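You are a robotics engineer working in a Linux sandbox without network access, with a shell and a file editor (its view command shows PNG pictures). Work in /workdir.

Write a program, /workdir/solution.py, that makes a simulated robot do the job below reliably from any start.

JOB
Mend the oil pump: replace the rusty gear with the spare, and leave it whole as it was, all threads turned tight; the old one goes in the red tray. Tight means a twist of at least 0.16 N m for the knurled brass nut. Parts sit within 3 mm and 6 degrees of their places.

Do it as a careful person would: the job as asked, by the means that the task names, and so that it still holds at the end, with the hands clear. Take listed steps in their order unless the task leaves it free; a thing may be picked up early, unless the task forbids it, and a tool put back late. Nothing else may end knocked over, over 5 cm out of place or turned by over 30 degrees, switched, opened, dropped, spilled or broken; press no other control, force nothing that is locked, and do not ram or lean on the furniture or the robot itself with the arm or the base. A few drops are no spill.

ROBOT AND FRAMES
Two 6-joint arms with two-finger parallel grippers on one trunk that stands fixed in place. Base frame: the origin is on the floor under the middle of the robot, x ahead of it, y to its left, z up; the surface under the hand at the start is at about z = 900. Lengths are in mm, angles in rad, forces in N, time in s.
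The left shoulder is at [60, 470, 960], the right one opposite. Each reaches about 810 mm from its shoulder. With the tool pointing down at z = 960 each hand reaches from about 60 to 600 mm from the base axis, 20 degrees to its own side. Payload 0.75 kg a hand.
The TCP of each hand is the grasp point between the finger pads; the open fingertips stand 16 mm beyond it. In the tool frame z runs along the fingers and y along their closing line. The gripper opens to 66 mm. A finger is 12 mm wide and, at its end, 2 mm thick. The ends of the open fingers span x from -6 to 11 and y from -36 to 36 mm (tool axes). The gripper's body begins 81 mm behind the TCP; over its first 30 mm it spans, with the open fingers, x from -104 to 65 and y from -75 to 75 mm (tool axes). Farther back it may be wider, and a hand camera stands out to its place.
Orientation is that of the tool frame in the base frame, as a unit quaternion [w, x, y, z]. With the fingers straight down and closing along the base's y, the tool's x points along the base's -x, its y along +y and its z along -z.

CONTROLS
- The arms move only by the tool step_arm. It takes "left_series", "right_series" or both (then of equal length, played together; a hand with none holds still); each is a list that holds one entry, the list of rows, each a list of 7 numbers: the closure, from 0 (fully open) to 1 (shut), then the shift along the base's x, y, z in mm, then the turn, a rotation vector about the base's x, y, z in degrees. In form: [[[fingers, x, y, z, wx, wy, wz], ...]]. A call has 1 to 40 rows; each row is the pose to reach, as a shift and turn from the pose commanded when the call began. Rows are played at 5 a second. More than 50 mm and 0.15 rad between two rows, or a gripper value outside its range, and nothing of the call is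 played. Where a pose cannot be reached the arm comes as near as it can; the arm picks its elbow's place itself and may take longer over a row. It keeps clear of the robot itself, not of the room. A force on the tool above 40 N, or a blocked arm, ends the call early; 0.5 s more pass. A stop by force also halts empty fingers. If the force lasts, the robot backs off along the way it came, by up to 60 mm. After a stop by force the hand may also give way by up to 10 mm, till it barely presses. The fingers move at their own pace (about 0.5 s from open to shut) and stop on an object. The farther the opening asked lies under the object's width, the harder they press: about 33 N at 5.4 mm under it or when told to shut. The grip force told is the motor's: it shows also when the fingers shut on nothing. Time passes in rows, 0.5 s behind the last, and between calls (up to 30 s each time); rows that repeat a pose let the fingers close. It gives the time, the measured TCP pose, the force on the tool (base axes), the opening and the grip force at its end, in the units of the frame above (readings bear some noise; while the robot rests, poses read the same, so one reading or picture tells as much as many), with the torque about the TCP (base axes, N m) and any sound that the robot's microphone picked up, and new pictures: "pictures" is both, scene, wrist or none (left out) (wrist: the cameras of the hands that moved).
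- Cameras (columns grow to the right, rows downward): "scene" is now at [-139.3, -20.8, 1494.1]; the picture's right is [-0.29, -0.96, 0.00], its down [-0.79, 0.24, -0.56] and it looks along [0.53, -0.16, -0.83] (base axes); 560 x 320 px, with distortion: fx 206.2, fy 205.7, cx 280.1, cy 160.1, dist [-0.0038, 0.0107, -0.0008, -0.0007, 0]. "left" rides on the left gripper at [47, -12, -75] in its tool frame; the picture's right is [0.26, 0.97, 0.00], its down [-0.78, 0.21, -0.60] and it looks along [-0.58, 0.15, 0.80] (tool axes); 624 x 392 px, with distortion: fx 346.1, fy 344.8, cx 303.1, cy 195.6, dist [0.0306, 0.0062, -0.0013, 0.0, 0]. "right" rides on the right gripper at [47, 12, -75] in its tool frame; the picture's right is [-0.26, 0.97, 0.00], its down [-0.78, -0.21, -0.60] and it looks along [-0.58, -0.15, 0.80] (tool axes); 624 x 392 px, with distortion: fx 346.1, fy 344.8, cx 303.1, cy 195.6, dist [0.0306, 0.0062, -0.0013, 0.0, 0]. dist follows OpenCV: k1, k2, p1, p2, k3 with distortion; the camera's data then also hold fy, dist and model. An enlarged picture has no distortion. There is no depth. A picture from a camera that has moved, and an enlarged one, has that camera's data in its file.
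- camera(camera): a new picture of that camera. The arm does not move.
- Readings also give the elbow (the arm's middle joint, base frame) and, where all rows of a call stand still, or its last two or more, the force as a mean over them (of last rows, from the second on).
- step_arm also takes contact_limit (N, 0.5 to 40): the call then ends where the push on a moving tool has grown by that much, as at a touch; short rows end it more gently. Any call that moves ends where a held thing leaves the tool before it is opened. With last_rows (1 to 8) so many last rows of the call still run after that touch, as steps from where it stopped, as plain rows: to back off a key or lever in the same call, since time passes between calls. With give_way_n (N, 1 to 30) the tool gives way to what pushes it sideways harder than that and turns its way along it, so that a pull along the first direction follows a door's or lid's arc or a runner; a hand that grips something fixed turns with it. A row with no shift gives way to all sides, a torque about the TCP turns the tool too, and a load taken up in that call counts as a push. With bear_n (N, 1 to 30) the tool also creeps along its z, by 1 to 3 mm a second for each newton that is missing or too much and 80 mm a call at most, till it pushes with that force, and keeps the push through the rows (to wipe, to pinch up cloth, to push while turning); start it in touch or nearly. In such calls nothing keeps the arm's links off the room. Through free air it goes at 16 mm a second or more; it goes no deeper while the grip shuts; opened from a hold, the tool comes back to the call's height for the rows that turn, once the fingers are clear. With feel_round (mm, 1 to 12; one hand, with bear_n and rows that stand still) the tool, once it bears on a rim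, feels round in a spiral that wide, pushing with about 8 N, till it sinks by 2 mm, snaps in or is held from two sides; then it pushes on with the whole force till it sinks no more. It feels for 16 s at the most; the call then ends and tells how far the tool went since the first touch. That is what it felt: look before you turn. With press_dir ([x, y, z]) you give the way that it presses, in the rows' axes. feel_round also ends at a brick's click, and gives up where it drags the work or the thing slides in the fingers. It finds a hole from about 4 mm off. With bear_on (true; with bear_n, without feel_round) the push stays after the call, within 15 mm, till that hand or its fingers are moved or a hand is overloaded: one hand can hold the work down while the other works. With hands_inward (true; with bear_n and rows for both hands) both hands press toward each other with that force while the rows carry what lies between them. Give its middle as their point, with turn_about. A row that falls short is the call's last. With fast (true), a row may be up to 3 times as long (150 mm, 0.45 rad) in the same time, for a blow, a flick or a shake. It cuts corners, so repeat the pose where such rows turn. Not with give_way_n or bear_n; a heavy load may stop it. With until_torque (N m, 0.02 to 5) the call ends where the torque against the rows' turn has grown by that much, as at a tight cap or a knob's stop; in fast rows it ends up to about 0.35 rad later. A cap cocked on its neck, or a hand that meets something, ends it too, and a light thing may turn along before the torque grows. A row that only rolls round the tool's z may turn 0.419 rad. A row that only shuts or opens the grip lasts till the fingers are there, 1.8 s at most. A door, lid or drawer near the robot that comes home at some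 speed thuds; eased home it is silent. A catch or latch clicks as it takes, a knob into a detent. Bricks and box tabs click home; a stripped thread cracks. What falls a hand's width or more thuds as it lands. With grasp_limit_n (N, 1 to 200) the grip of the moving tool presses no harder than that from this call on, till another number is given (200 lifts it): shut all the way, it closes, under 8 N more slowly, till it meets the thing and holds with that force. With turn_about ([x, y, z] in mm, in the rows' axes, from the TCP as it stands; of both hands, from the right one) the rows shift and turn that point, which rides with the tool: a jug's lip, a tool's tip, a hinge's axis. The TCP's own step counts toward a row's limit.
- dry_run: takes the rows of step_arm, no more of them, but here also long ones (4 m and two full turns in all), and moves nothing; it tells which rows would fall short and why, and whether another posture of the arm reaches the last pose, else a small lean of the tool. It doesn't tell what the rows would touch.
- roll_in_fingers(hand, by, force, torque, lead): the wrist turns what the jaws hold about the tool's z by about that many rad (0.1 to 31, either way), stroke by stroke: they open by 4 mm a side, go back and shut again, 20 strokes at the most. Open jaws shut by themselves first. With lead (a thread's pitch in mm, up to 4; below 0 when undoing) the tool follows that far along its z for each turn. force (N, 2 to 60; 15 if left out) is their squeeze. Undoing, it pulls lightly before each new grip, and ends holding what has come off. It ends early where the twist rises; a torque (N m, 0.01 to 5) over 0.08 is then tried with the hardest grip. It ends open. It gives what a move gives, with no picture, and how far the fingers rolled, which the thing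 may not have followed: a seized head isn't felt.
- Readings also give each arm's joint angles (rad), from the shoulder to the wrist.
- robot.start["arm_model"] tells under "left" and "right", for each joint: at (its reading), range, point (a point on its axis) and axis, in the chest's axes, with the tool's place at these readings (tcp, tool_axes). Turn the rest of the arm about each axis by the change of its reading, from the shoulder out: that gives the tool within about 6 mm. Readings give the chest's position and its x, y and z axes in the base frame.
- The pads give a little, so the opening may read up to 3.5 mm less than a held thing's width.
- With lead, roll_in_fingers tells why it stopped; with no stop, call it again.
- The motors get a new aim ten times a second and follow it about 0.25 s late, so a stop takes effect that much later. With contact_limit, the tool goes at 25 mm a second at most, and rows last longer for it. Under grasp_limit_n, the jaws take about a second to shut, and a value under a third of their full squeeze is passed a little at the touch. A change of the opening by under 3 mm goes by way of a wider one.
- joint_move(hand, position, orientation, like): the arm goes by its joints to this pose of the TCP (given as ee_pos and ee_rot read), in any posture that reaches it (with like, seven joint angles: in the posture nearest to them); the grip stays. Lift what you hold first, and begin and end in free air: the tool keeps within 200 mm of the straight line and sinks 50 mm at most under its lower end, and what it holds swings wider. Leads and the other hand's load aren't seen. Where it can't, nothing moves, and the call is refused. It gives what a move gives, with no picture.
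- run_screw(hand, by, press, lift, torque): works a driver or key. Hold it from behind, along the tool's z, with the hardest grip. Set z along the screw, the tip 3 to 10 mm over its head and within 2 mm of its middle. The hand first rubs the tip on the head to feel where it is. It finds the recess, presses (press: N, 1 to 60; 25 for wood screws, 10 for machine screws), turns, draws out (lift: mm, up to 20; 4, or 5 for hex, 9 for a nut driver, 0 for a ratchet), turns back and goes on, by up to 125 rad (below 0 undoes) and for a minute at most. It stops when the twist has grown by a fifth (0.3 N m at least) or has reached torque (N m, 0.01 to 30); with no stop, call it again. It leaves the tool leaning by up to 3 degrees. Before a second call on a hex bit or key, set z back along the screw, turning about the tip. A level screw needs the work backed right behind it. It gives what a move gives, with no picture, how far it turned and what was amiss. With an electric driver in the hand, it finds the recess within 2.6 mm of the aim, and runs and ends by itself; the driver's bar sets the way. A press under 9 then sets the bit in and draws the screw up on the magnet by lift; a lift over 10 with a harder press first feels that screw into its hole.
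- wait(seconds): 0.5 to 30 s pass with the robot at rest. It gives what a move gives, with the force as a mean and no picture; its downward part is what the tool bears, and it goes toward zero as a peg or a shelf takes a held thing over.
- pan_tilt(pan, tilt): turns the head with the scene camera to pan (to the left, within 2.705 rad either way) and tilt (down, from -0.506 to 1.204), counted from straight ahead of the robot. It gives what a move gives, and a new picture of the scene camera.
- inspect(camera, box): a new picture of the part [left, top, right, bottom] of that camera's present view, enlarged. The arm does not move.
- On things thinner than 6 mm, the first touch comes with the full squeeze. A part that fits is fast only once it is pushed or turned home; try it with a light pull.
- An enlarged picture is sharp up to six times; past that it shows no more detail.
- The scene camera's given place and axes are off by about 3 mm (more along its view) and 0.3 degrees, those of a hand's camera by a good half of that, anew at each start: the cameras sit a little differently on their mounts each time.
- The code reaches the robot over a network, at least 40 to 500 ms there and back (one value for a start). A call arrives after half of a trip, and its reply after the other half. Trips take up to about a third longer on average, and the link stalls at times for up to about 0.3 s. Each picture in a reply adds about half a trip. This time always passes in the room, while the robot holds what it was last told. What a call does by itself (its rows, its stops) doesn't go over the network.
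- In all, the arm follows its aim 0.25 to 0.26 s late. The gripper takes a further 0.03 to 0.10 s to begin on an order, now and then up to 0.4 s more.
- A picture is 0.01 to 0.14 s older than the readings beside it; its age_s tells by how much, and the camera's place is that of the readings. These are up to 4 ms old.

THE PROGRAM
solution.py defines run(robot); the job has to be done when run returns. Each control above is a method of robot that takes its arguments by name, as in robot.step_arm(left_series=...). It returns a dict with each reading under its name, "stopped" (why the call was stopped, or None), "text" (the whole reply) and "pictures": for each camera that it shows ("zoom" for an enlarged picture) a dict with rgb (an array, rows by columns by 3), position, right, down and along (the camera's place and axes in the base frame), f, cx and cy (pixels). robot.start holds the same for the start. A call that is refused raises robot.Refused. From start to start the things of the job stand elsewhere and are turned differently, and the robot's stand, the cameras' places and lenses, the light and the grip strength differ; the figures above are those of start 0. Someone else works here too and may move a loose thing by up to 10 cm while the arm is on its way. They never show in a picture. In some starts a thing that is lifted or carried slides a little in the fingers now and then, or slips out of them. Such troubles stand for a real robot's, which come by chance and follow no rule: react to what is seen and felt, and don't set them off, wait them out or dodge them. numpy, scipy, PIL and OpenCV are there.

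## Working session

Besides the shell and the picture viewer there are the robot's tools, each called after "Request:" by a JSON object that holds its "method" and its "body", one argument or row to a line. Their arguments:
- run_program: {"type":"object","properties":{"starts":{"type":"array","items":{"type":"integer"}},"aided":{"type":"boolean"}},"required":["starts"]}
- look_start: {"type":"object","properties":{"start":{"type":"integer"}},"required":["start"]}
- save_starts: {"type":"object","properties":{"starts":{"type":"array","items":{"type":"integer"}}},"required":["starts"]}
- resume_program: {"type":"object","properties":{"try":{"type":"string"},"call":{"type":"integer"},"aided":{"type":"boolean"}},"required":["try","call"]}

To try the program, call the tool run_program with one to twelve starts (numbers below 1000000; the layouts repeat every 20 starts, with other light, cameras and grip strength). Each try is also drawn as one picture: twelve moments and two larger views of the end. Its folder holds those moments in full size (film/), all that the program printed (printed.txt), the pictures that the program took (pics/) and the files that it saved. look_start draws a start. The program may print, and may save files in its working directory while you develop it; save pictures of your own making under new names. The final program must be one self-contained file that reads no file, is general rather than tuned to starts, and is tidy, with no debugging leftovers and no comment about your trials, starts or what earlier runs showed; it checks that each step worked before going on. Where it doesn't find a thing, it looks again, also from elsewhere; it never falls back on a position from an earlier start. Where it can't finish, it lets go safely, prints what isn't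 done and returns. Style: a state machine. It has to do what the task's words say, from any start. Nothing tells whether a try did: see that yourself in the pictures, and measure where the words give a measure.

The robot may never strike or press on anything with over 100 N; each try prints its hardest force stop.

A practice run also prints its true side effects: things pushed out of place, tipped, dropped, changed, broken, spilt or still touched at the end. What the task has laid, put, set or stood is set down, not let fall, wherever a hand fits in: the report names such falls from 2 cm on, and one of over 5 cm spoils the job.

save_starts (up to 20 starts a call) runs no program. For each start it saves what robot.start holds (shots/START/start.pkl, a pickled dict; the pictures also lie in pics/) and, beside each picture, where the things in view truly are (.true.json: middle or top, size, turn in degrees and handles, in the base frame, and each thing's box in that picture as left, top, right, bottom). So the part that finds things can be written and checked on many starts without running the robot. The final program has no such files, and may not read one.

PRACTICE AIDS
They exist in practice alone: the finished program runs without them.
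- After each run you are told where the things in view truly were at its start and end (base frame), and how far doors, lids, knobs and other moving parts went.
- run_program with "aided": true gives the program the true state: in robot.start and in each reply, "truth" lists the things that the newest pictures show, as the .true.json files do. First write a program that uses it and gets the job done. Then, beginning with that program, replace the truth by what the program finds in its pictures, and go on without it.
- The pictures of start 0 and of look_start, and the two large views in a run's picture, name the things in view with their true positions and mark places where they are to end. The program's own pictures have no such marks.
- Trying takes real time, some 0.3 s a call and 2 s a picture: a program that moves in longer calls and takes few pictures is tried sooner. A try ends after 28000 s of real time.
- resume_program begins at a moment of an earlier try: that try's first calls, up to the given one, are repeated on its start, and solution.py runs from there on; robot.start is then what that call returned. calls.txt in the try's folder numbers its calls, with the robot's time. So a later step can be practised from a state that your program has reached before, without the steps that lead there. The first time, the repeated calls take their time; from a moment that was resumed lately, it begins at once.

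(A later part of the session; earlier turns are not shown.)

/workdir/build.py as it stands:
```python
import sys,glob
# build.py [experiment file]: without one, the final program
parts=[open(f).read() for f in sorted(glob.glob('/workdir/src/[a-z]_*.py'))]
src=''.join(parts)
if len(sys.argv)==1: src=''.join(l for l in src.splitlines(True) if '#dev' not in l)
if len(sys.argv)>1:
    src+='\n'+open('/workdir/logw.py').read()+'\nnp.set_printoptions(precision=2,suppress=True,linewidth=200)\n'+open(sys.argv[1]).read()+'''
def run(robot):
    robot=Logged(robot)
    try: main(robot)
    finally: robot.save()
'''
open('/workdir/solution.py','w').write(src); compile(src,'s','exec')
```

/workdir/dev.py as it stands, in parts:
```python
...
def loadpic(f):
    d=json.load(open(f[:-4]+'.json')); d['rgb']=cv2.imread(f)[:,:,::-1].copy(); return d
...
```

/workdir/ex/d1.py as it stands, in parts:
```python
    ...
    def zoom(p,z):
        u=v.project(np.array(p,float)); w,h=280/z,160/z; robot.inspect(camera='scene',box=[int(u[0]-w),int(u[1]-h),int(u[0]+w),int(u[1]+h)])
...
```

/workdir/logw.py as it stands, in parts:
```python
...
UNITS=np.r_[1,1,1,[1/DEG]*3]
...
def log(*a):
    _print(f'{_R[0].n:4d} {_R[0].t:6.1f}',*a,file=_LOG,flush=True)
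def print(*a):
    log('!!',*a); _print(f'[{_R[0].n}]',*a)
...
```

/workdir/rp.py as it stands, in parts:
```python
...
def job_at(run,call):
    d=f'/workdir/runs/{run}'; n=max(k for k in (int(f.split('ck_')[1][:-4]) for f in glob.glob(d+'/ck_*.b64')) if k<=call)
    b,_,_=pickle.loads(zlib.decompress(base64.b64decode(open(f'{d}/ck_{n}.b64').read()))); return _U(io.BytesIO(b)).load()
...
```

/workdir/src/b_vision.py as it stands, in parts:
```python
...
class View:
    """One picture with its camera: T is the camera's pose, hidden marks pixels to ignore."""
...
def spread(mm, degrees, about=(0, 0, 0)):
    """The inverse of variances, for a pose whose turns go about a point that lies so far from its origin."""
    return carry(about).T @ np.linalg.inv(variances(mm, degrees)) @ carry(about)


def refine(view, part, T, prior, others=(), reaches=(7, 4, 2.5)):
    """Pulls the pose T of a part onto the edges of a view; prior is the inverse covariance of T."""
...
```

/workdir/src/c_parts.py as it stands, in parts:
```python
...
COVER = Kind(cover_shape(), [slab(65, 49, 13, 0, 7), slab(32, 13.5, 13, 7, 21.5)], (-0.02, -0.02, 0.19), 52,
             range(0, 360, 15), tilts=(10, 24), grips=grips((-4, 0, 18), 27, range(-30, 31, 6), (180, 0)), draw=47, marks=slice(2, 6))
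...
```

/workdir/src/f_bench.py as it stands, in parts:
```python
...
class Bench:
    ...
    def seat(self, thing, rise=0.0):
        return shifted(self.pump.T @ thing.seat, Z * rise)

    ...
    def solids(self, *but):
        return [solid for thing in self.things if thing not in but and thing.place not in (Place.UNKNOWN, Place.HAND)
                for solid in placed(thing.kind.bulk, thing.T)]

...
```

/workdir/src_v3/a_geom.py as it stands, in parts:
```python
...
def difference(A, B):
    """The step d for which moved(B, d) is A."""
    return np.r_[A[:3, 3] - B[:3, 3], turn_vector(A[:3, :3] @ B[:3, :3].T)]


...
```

```bash
cd /workdir && cat rp.py && cat mc2.py && cat mock.py | head -120 && ls runs | tail -30 && ls runs/016_start12/pics | head -20 && grep -n "identify" runs/016_start12/log.txt | head
```

```text
# replay helpers: job from a checkpoint, views of a run
from dev import *
import dev,io,zlib,base64
def _G(*a): return Grip(*a) if len(a)==5 else Grip(a[0],a[1]-5,a[1]+2,a[1]+15,a[2])
class _GG:
    def __new__(c,*a): return _G(*a)
class _U(pickle.Unpickler):
    def persistent_load(s,k): return None if k in('robot','none') else _GG if k=='Grip' else getattr(dev,k)
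    def find_class(s,m,n):
        if n=="Grip": return _GG
        return getattr(dev,n) if hasattr(dev,n) and not m.startswith(('numpy','collections','builtins')) else super().find_class(m,n)
dev.log=lambda *a:None; dev.show=lambda *a:None; dev.UNITS=UNITS=np.r_[1,1,1,[1/DEG]*3]
def job_at(run,call):
    d=f'/workdir/runs/{run}'; n=max(k for k in (int(f.split('ck_')[1][:-4]) for f in glob.glob(d+'/ck_*.b64')) if k<=call)
    b,_,_=pickle.loads(zlib.decompress(base64.b64decode(open(f'{d}/ck_{n}.b64').read()))); return _U(io.BytesIO(b)).load()
_P={}
def hand_at(run,call,ck=None):
    """a hand whose look() gives the picture of that call"""
    if run not in _P:
        L,o=run_pics(f'/workdir/runs/{run}'); _P[run]=L,{x[0]:x for x in o}
    L,o=_P[run]; _,n,k,last,cam,f=o[call]; job=job_at(run,ck or call); h=next(h for h in job.hands if h.side==cam)
    h.note(last)
    class R:
        def camera(s,camera): return {'pictures':{camera:loadpic(f)}}
    h.robot=R(); return job,h
# mock recovery of random falls
import faulthandler; faulthandler.dump_traceback_later(60,exit=False) if "-d" in __import__("sys").argv else 0
from rp import *
import mc,mock,time,dev,builtins
dev.log=lambda *a: (LOG.append(' '.join(map(str,a))),'-d' in sys.argv and print(round(time.process_time()),*a,flush=True)) if a[0].startswith('  ') and a[0][2]!=' ' else None
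dev.print=lambda *a: LOG.append('!! '+' '.join(map(str,a)))
dev.log_state=lambda *a:None
what=sys.argv[1]; t00=time.time(); res=Counter()
def ground(job,run):
    d=f'runs/{run}'; n=sorted(int(f.split('ck_')[1][:-4]) for f in glob.glob(d+'/ck_*.b64'))[1]
    _,(rough,shown),_=pickle.loads(zlib.decompress(base64.b64decode(open(f'{d}/ck_{n}.b64').read())))
    g=Map.__new__(Map); x,y=np.meshgrid(np.arange(120,800,Map.CELL),np.arange(-800,700,Map.CELL),indexing='ij')
    g.points=np.dstack([x,y,np.full(x.shape,BENCH)]); g.shown=shown; g.roughness=lambda: rough.astype(np.float32)/255; job.bench.ground=g
def let_go(s):
    th,s.load=s.load,None; T=s.pose@s.grip.held; t=tilt_of(T)/DEG
    ts=np.degrees([0,*th.kind.tilts]); k=ts[np.abs(ts-t).argmin()] if t>12 else 0
    if t>12 and k==0: k=ts[1]
    out=unit(T[:3,2]*[1,1,0]+1e-3*X); low=(apply(T,th.kind.corners)[:,2]).min()
    p=apply(T,th.kind.middle); p[2]=s.bench.floor_under(p,s.bench.solids(th))
    if not s.bench.over_pump(p): T=th.kind.resting(p,turn_onto(T[:3,2],math.sin(k*DEG)*out+math.cos(k*DEG)*Z)@T[:3,:3])
    s.bench.found(th,T); s.fingers(s.grip.opening); s.back_off()
Hand.let_go=let_go
for run,job,th,hit in mc.cases(what,200):
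    if time.time()-t00>float(sys.argv[3]): break
    LOG=[]; r=mock.Fake(0); job.robot=job.bench.robot=r; ground(job,run); b=job.bench
    for h in job.hands: h.robot=r; h.errors=np.zeros(9); h.in_step=True; h.load=None; h.goal=h.joints_for(h.home); h.play([])
    t0=time.process_time(); tilt=round(tilt_of(th.T)/DEG); where=apply(inv(b.pump.T),th.middle).round()
    step={'rusty':job.scrap_gear,'spare':job.fit_gear,'nut':lambda n:(job.undo_nut(n) if b.over_pump(n.middle) else 0,job.fit_nut(n))}[what]
    ok=False
    for k in range(3):
        try: step(th); ok=True; break
        except Setback as e: LOG.append('!! '+str(e)); job.recover()
    res[tilt,ok]+=1; picks=[l.split('lean')[1].split(' roll')[0] for l in LOG if 'picks' in l]
    print(run,'tilt',tilt,where,'OK' if ok else 'FAIL',f'cpu {time.process_time()-t0:.0f}',''.join(picks[:8]),{l for l in LOG if l.startswith('!!')} or '',flush=True)
print(sorted(res.items()))
import sys,time,inspect
from dev import *
import builtins
TR=pickle.load(open('truth.pkl','rb')); LEAF=pickle.load(open('leaf.pkl','rb')); UNITS=np.r_[1,1,1,[1/DEG]*3]
import dev
V='-v' in sys.argv
def _log(*a):
    if V or (a and isinstance(a[0],str) and a[0].startswith('  ') and a[0][2]!=' '): builtins.print(*a)
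dev.log=_log; dev.UNITS=UNITS; dev.log_state=lambda j,s,t: builtins.print('==',s.name,t.name if t else '',round(time.process_time())) if V else None
class Fake:
    Refused=KeyError
    def __init__(s,n): s.start=pickle.load(open(f'shots/{n}/start.pkl','rb')); s.n=n; s.rows=0; s.worst=(99,)
def commands(self,poses):
    for T in poses:
        q=self.chain.inverse(T,self.goal); F=self.chain.forward(q)[0]
        if np.abs(q-self.goal).max()>0.6 or np.abs(difference(F,T)[:3]).max()>1 or np.any(q<self.chain.range[:,0]) or np.any(q>self.chain.range[:,1]): builtins.print('   BAD',self.side,inspect.stack()[2].function,T[:3,3],q,self.goal,self.stretch(T))
        self.goal=q; self.robot.rows+=1
        if inspect.stack()[2].function=='travel' and self.bench.pump.T is not None:
            c=self.clearance(gripper_bulk(T,self.width),self.bench.solids())
            if c<self.robot.worst[0]: self.robot.worst=(round(c,1),self.side,T[:3,3].round())
    return []
def play(self,c,**k):
    self.q=self.goal; self.read=self.command=self.chain.forward(self.q)[0]; self.robot.rows+=3.5
    if self.opening>0: self.width=self.opening
def pinch(self,thing,grip,squeeze=0): self.width=grip.least+4; self.opening=0; self.robot.rows+=8
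def probe(self,mm,firmly=7):
    f=inspect.stack()[1].function; self.move(shifted(self.target,Z*(-12 if f=='put' else mm+12 if f=='insert' else -7))); self.robot.rows+=30; return True
def anchor(self,view,but=None): self.acquainted=True; return True
Hand.commands=commands; Hand.play=play; Hand.pinch=pinch; Hand.probe=probe; Hand.anchor=anchor; Hand.look=lambda s:None
Hand.settle=lambda s,T,*a,**k:s.move(T); Hand.gauge=lambda s,t:s.bench.found(t,t.T); Hand.sight=lambda s,t,mm:None; Hand.watch=lambda s,fresh=0:s.feel()
Hand.get_in_step=lambda s:None; dev.show=lambda *a:None; Hand.calibrate=lambda s,v:None; Hand.comes_along=lambda s:inspect.stack()[1].function=='unscrew'; Hand.twist=lambda s:0.; Hand.twisted=lambda s,e:inspect.stack()[1].frame.f_locals['rise']<0
def dp(s): s.overlook(apply(s.bench.pump.T,Z*FACE),75); return .1
Hand.driver_phase=dp
def scan(b,th):
    t=TR[b.robot.n]; n={'pump':'oil pump body','block':'spare part block'}.get(th.name,th.name)
    if n=='leaflet': b.found(th,LEAF[b.robot.n][0]); return True
    if n not in t: return False
    T=truth_pose(t[n],900)
    if t[n].get('tilt'): T=th.kind.resting(T[:3,3],turn(level(t[n]['yaw']*DEG)*40*DEG))
    b.found(th,T); return True
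def chart(b):
    f=f'runs/011_start{b.robot.n}/pics/003_scene.png'
    if os.path.exists(f): b.scene=View(loadpic(f)); return chart0(b)
    b.ground=Map(View(loadpic('runs/011_start0/pics/003_scene.png')),BENCH); b.ground.tints*=0; x=b.pump.T[0,3]
    b.edge=LEAF[b.robot.n][1]
chart0=Bench.chart; Bench.scan=scan; Bench.chart=chart; Bench.face=lambda *a:None
for n in [int(a) for a in sys.argv[1:] if a!='-v'] if __name__=='__main__' else []:
    print('######',n); r=Fake(n); t0=time.process_time(); Job(r).run(); print('   sim',round(r.rows/5),'cpu',round(time.process_time()-t0),'worst',r.worst)
011_start2
011_start4
011_start5
011_start8
011_start9
012_start1
012_start12
012_start19
013_start2
014_start2
015_start0
015_start1
015_start3
015_start4
015_start5
015_start6
016_start11
016_start12
016_start13
016_start14
016_start18
016_start19
016_start2
016_start7
016_start8
016_start9
017_start0
017_start11
017_start18
017_start19
000_left.json
000_left.png
000_right.json
000_right.png
000_scene.json
000_scene.png
006_scene.json
006_scene.png
007_zoom.json
007_zoom.png
008_zoom.json
008_zoom.png
009_zoom.json
009_zoom.png
010_zoom.json
010_zoom.png
011_zoom.json
011_zoom.png
014_right.json
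014_right.png
4:   6    9.9     identify pump at [ 378. -135.  944.]: 494 0.77 [ 378.74 -131.46  939.01] 0
5:   7    9.9     identify leaflet at [ 532. -422. 1037.]: 177 0.84 [ 559.42 -474.94 1033.91] 0
6:   8    9.9     identify red tray at [558. 110. 915.]: 157 0.77 [552.48 111.39 911.71] 2
7:   9    9.9     identify block at [380. 130. 909.]: 128 0.66 [370.5  126.93 908.74] 0
8:  10    9.9     identify spare at [510. -38. 924.]: 111 0.71 [507.64 -37.8  923.89] 0
```

```bash
cd /workdir && cat logw.py && cat ex/full.py && cat ex/drops.py
```

```text
import pickle as _pk, io as _io, zlib as _zl, base64 as _b64, time as _tm
UNITS=np.r_[1,1,1,[1/DEG]*3]
_LOG=open('log.txt','w'); _R=[None]; _print=print
def log(*a):
    _print(f'{_R[0].n:4d} {_R[0].t:6.1f}',*a,file=_LOG,flush=True)
def print(*a):
    log('!!',*a); _print(f'[{_R[0].n}]',*a)
class _P(_pk.Pickler):
    def persistent_id(s,o):
        if o is _R[0]: return 'robot'
        if isinstance(o,View): return 'none'
        if isinstance(o,(type,Kind)):
            for k,v in globals().items():
                if v is o and o.__module__==Kind.__module__: return k
class _U(_pk.Unpickler):
    def persistent_load(s,k): return _R[0] if k=='robot' else None if k=='none' else globals()[k]
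def checkpoint(job):
    g=job.bench.ground; job.bench.ground=None
    b=_io.BytesIO(); _P(b).dump(job); job.bench.ground=g
    r=None if g is None else (g.roughness()*255).astype(np.uint8), None if g is None else g.shown
    open(f'ck_{_R[0].n}.b64','wb').write(_b64.b64encode(_zl.compress(_pk.dumps((b.getvalue(),r,_R[0].n)))))
def restore(txt):
    b,(rough,shown),n=_pk.loads(_zl.decompress(_b64.b64decode(txt))); job=_U(_io.BytesIO(b)).load(); _R[0].n=n
    if rough is not None:
        g=Map.__new__(Map); x,y=np.meshgrid(np.arange(120,800,Map.CELL),np.arange(-800,700,Map.CELL),indexing='ij')
        g.points=np.dstack([x,y,np.full(x.shape,BENCH)]); g.shown=shown; g.roughness=lambda: rough.astype(np.float32)/255; job.bench.ground=g
    return job
def log_state(job,state,thing):
    log('==',state.name,thing.name if thing else '',f'cpu {_tm.process_time():.0f}'); checkpoint(job); _R[0].save()
class Logged:
    def __init__(s,r):
        s._r=r; s.start=r.start; s.Refused=r.Refused; s.log=[('start',{},s._strip(r.start))]; s.n=0; s.t=r.start.get('t',0); _R[0]=s; s.top=0
    def _strip(s,d):
        o=dict(d)
        if 'pictures' in o: o['pictures']={k:{a:b for a,b in p.items() if a!='rgb'} for k,p in o['pictures'].items()}
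        return o
    def __getattr__(s,n):
        f=getattr(s._r,n)
        def g(**k):
            r=f(**k); s.n+=1; s.t=r.get('t',s.t); s.log.append((n,k,s._strip(r)))
            if n=='camera' and 'truth' in r:
                log('        T',*[f"{t['name'].split()[-1 if 'nut' in t['name'] or 'cover' in t['name'] else 0]}:{t['centre'][0]:.0f},{t['centre'][1]:.0f},{t['centre'][2]:.0f},y{t['yaw']:.0f},t{t['tilt']}" for t in r['truth'] if 'centre' in t and t['name'] in ('knurled brass nut','spare','rusty gear','pump cover','splined driving gear')])
            if 'text' in r and 'head pan' in r['text']:
                tail=[l for l in r['text'].split('head pan')[1].split('\n')[1:] if l.strip() and 'picture' not in l and 'truth' not in l]
                if tail: log('        >>',*[l[:160] for l in tail])
            return r
        return g
    def save(s): _pk.dump(s.log,open('log.pkl','wb'))
def show(view,part,T,others,name):
    s=2; im=cv2.resize((255*(view.rgb[:,:,::-1]/255.)**.8).astype(np.uint8),None,fx=s,fy=s,interpolation=cv2.INTER_CUBIC)
    e=Edges(view,part,T,others)
    if len(e.points):
        uv,n=e.image(T); n,t,w,sh=e.seek(T,2)
        for p,q,ww,ss,w0 in zip(uv,t,w,sh,e.weight):
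            cv2.circle(im,tuple(((p+.5)*s*16-8).astype(int)),20,(255,0,255) if ss==0 else (0,255,0) if ww>.3*w0 and np.linalg.norm(p-q)<1 else (0,0,255),-1,cv2.LINE_AA,4)
    cv2.putText(im,f'{_R[0].n} {name}',(5,30),0,1,(0,255,255),2); cv2.imwrite(f'v_{_R[0].n:04d}_{name}.jpg',im,[1,85])
def main(robot):
    Job(robot).run()
# whole job, with the fingers opened on purpose in mid-carry to exercise the recovery
import sys as _sys
def main(robot):
    rng=np.random.default_rng(int(abs(sum(robot.start['left_ee_pos'])*1000+robot.start['pictures']['scene']['position'][0]*100))); left=[2]; seen=set()
    follow=Hand.follow
    def dropping(self,poses):
        th=self.load
        if th and left[0] and _sys._getframe(1).f_code.co_name=='travel' and len(poses)>7 and th.name not in seen and rng.random()<(0.12 if th.kind is NUT else 0.14 if th.kind is not COVER else 0.12):
            k=int(rng.integers(2,len(poses)-1)); follow(self,poses[:k]); left[0]-=1; seen.add(th.name)
            log('!! TEST RELEASE',th.name,(self.pose@self.grip.held)[:3,3]); self.fingers(self.width+10)
            raise Setback('test release')
        follow(self,poses)
    Hand.follow=dropping
    Job(robot).run()
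```

```bash
cd /workdir && cat > t14.py <<'E'
from rp import *
for f in sorted(glob.glob('runs/016_*/log.txt')):
    run=f.split('/')[1]; job=job_at(run,30); b=job.bench; b.blocked=[]
    z=sorted(glob.glob(f'runs/{run}/pics/*zoom.png'))[0]; v=View(loadpic(z)); T=b.seat(b.cover)
    f0=refine(v,COVER.shape,T,spread(2,1),b.solids(b.cover)); f1=refine(v,COVER.marks,f0.T,spread(.3,.3),b.solids(b.cover),(2,))
    print(run,z.split('/')[-1],f'{f0.support:.0f} {f0.share:.2f} / {f1.support:.0f} {f1.share:.2f}',(difference(f0.T,T)*UNITS).round(1),[l[12:90] for l in open(f) if 'identify pump' in l])
E
python t14.py
```

```text
016_start11 007_zoom.png 135 0.86 / 38 0.75 [ 0.5 -0.3 -0.9  0.3 -0.2  0.1] ['    identify pump at [450. -92. 944.]: 409 0.81 [446.28 -90.51 943.61] 0\n']
016_start12 007_zoom.png 126 0.61 / 6 0.10 [ 0.3 -0.2 -3.  -0.1  2.9  0.2] ['    identify pump at [ 378. -135.  944.]: 494 0.77 [ 378.74 -131.46  939.01] 0']
016_start13 007_zoom.png 76 0.42 / 6 0.11 [-0.6 -0.3 -2.4 -0.1 -0.2 -0.1] ['    identify pump at [362. -38. 944.]: 428 0.81 [366.84 -35.01 935.29] 0\n']
016_start14 007_zoom.png 155 0.89 / 43 0.77 [-0.5  0.2 -1.3  0.   0.3  0. ] ['    identify pump at [ 350. -162.  944.]: 455 0.84 [ 348.31 -159.91  942.17] 0']
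016_start18 007_zoom.png 140 0.83 / 40 0.76 [-0.2 -0.2 -2.   0.2  0.1  0.2] ['    identify pump at [ 450. -100.  944.]: 420 0.80 [446.91 -96.76 941.78] 0\n']
016_start19 007_zoom.png 126 0.84 / 32 0.70 [ 1.3 -0.7  0.9  0.3 -0.8  0.1] ['    identify pump at [ 452. -128.  944.]: 379 0.79 [ 446.17 -126.43  946.19] 1']
016_start2 007_zoom.png 108 0.66 / 7 0.16 [ 0.7 -0.1 -2.1  0.1  2.9 -0. ] ['    identify pump at [ 422. -122.  944.]: 432 0.81 [ 423.46 -121.05  940.39] 0']
016_start7 007_zoom.png 135 0.84 / 39 0.75 [-0.5  0.1 -0.6  0.4 -0.   0. ] ['    identify pump at [ 460. -105.  944.]: 410 0.81 [ 453.74 -100.23  943.  ] 0']
016_start8 007_zoom.png 150 0.85 / 42 0.76 [ 0.5 -0.1  2.8  0.  -0.7 -0. ] ['    identify pump at [ 345. -132.  944.]: 449 0.82 [ 337.87 -127.06  947.46] 1']
016_start9 007_zoom.png 128 0.86 / 37 0.77 [ 0.6 -0.4  0.2 -0.1 -0.3  0.1] ['    identify pump at [ 462. -125.  944.]: 389 0.81 [ 457.09 -122.39  944.85] 0']
```

```bash
cd /workdir && cat dev.py | head -20; sed -i 's/job.robot=job.bench.robot=r; ground(job,run); b=job.bench/job.robot=job.bench.robot=r; ground(job,run); b=job.bench; b.blocked=[]/' mc2.py && (timeout 500 python mock.py 0 7 13 > /tmp/m1.txt 2>&1 &  timeout 500 python mc2.py nut 1 200 > /tmp/m2.txt 2>&1; wait); tail -40 /tmp/m1.txt; tail -30 /tmp/m2.txt
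```

```text
import json,pickle,glob,os,sys
import numpy as np,cv2
np.set_printoptions(precision=2,suppress=True,linewidth=200)
for _f in sorted(glob.glob('/workdir/src/[a-y]_*.py')): exec(compile(open(_f).read(),_f,'exec'))
def loadpic(f):
    d=json.load(open(f[:-4]+'.json')); d['rgb']=cv2.imread(f)[:,:,::-1].copy(); return d
def draw(view,part,T,others=(),im=None,s=2,col=None):
    if im is None: im=cv2.resize((255*(view.rgb[:,:,::-1]/255.)**.8).astype(np.uint8),None,fx=s,fy=s,interpolation=cv2.INTER_CUBIC)
    e=Edges(view,part,T,others)
    if len(e.points):
        uv,n=e.image(T); n,t,w,sh=e.seek(T,2)
        for p,q,ww,ss,w0 in zip(uv,t,w,sh,e.weight):
            c=(255,0,255) if ss==0 else (0,255,0) if ww>.3*w0 and np.linalg.norm(p-q)<1 else (0,0,255)
            cv2.circle(im,tuple(((p+.5)*s*16-8).astype(int)),14,col or c,-1,cv2.LINE_AA,4)
    return im
def grid(ims,n,out='/workdir/v/a.png',s=1):
    H=max(i.shape[0] for i in ims); W=max(i.shape[1] for i in ims)
    ims=[cv2.copyMakeBorder(i,0,H-i.shape[0],0,W-i.shape[1],cv2.BORDER_CONSTANT) for i in ims]
    while len(ims)%n: ims.append(ims[0]*0)
    m=np.vstack([np.hstack(ims[i:i+n]) for i in range(0,len(ims),n)])
  right sweep lean 18 range 1.14
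  right picks nut 4 lean 18 roll -0.11 effort 43
  right sweep lean 0 range 5.70
  right sweep lean 12 range 2.66
  right sweep lean 0 range 5.70
  right sweep lean 18 range 1.14
The pump is mended and the rusty gear is in the red tray.
   sim 1457 cpu 61 worst (15.0, 'right', array([ 459., -117.,  997.]))
###### 13
  right sweep lean 12 range 2.66
  park nut 1 at [ 380. -170.  900.] tilts (0,)
  right sweep lean 0 range 5.70
  park nut 2 at [ 400. -210.  900.] tilts (0,)
  right sweep lean 0 range 5.70
  park nut 3 at [ 350. -200.  900.] tilts (0,)
  right sweep lean 24 range 1.52
  park nut 4 at [ 380. -250.  900.] tilts (0,)
  right picks cover lean 6 roll 0.65 effort 20
  park cover at [ 360. -330.  900.] tilts (0,)
  left picks rusty gear lean 24 roll -0.51 effort 53
  right picks spare lean 24 roll -0.26 effort 57
  right picks cover lean 6 roll -0.44 effort 19
  left sweep lean 0 range 5.70
  relay nut 1 right -> left at [340. 100. 900.] tilts (0,)
  right picks nut 1 lean 30 roll 0.03 effort 66
  left picks nut 1 lean 0 roll -0.12 effort 3
  right sweep lean 0 range 5.70
  right picks nut 2 lean 0 roll 0.39 effort 1
  right sweep lean 0 range 5.70
  right picks nut 3 lean 0 roll 0.04 effort 0
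  left sweep lean 12 range 1.90
  relay nut 4 right -> left at [340. 100. 900.] tilts (0,)
  right picks nut 4 lean 30 roll -0.08 effort 67
  left picks nut 4 lean 12 roll -0.13 effort 29
  left sweep lean 0 range 5.70
  right sweep lean 0 range 5.70
  right sweep lean 0 range 5.70
  left sweep lean 12 range 1.90
The pump is mended and the rusty gear is in the red tray.
   sim 1340 cpu 46 worst (13.7, 'left', array([ 366.,  -32., 1009.]))
015_start3 tilt 180 [158.  38.   9.] OK cpu 22  138 90 60 0 
015_start3 tilt 90 [ 38. -43.  64.] OK cpu 30  138 90 60 0 
015_start0 tilt 90 [ 144. -130.   11.] OK cpu 15  90 -36 0 
015_start1 tilt 90 [62. 63. 22.] FAIL cpu 11  {'!! no hand can take the nut 4 as it lies'}
```

```bash
cd /workdir && rm -rf src_v4 && cp -r src src_v4 && python build.py ex/full.py
```

```text
(no output)
```

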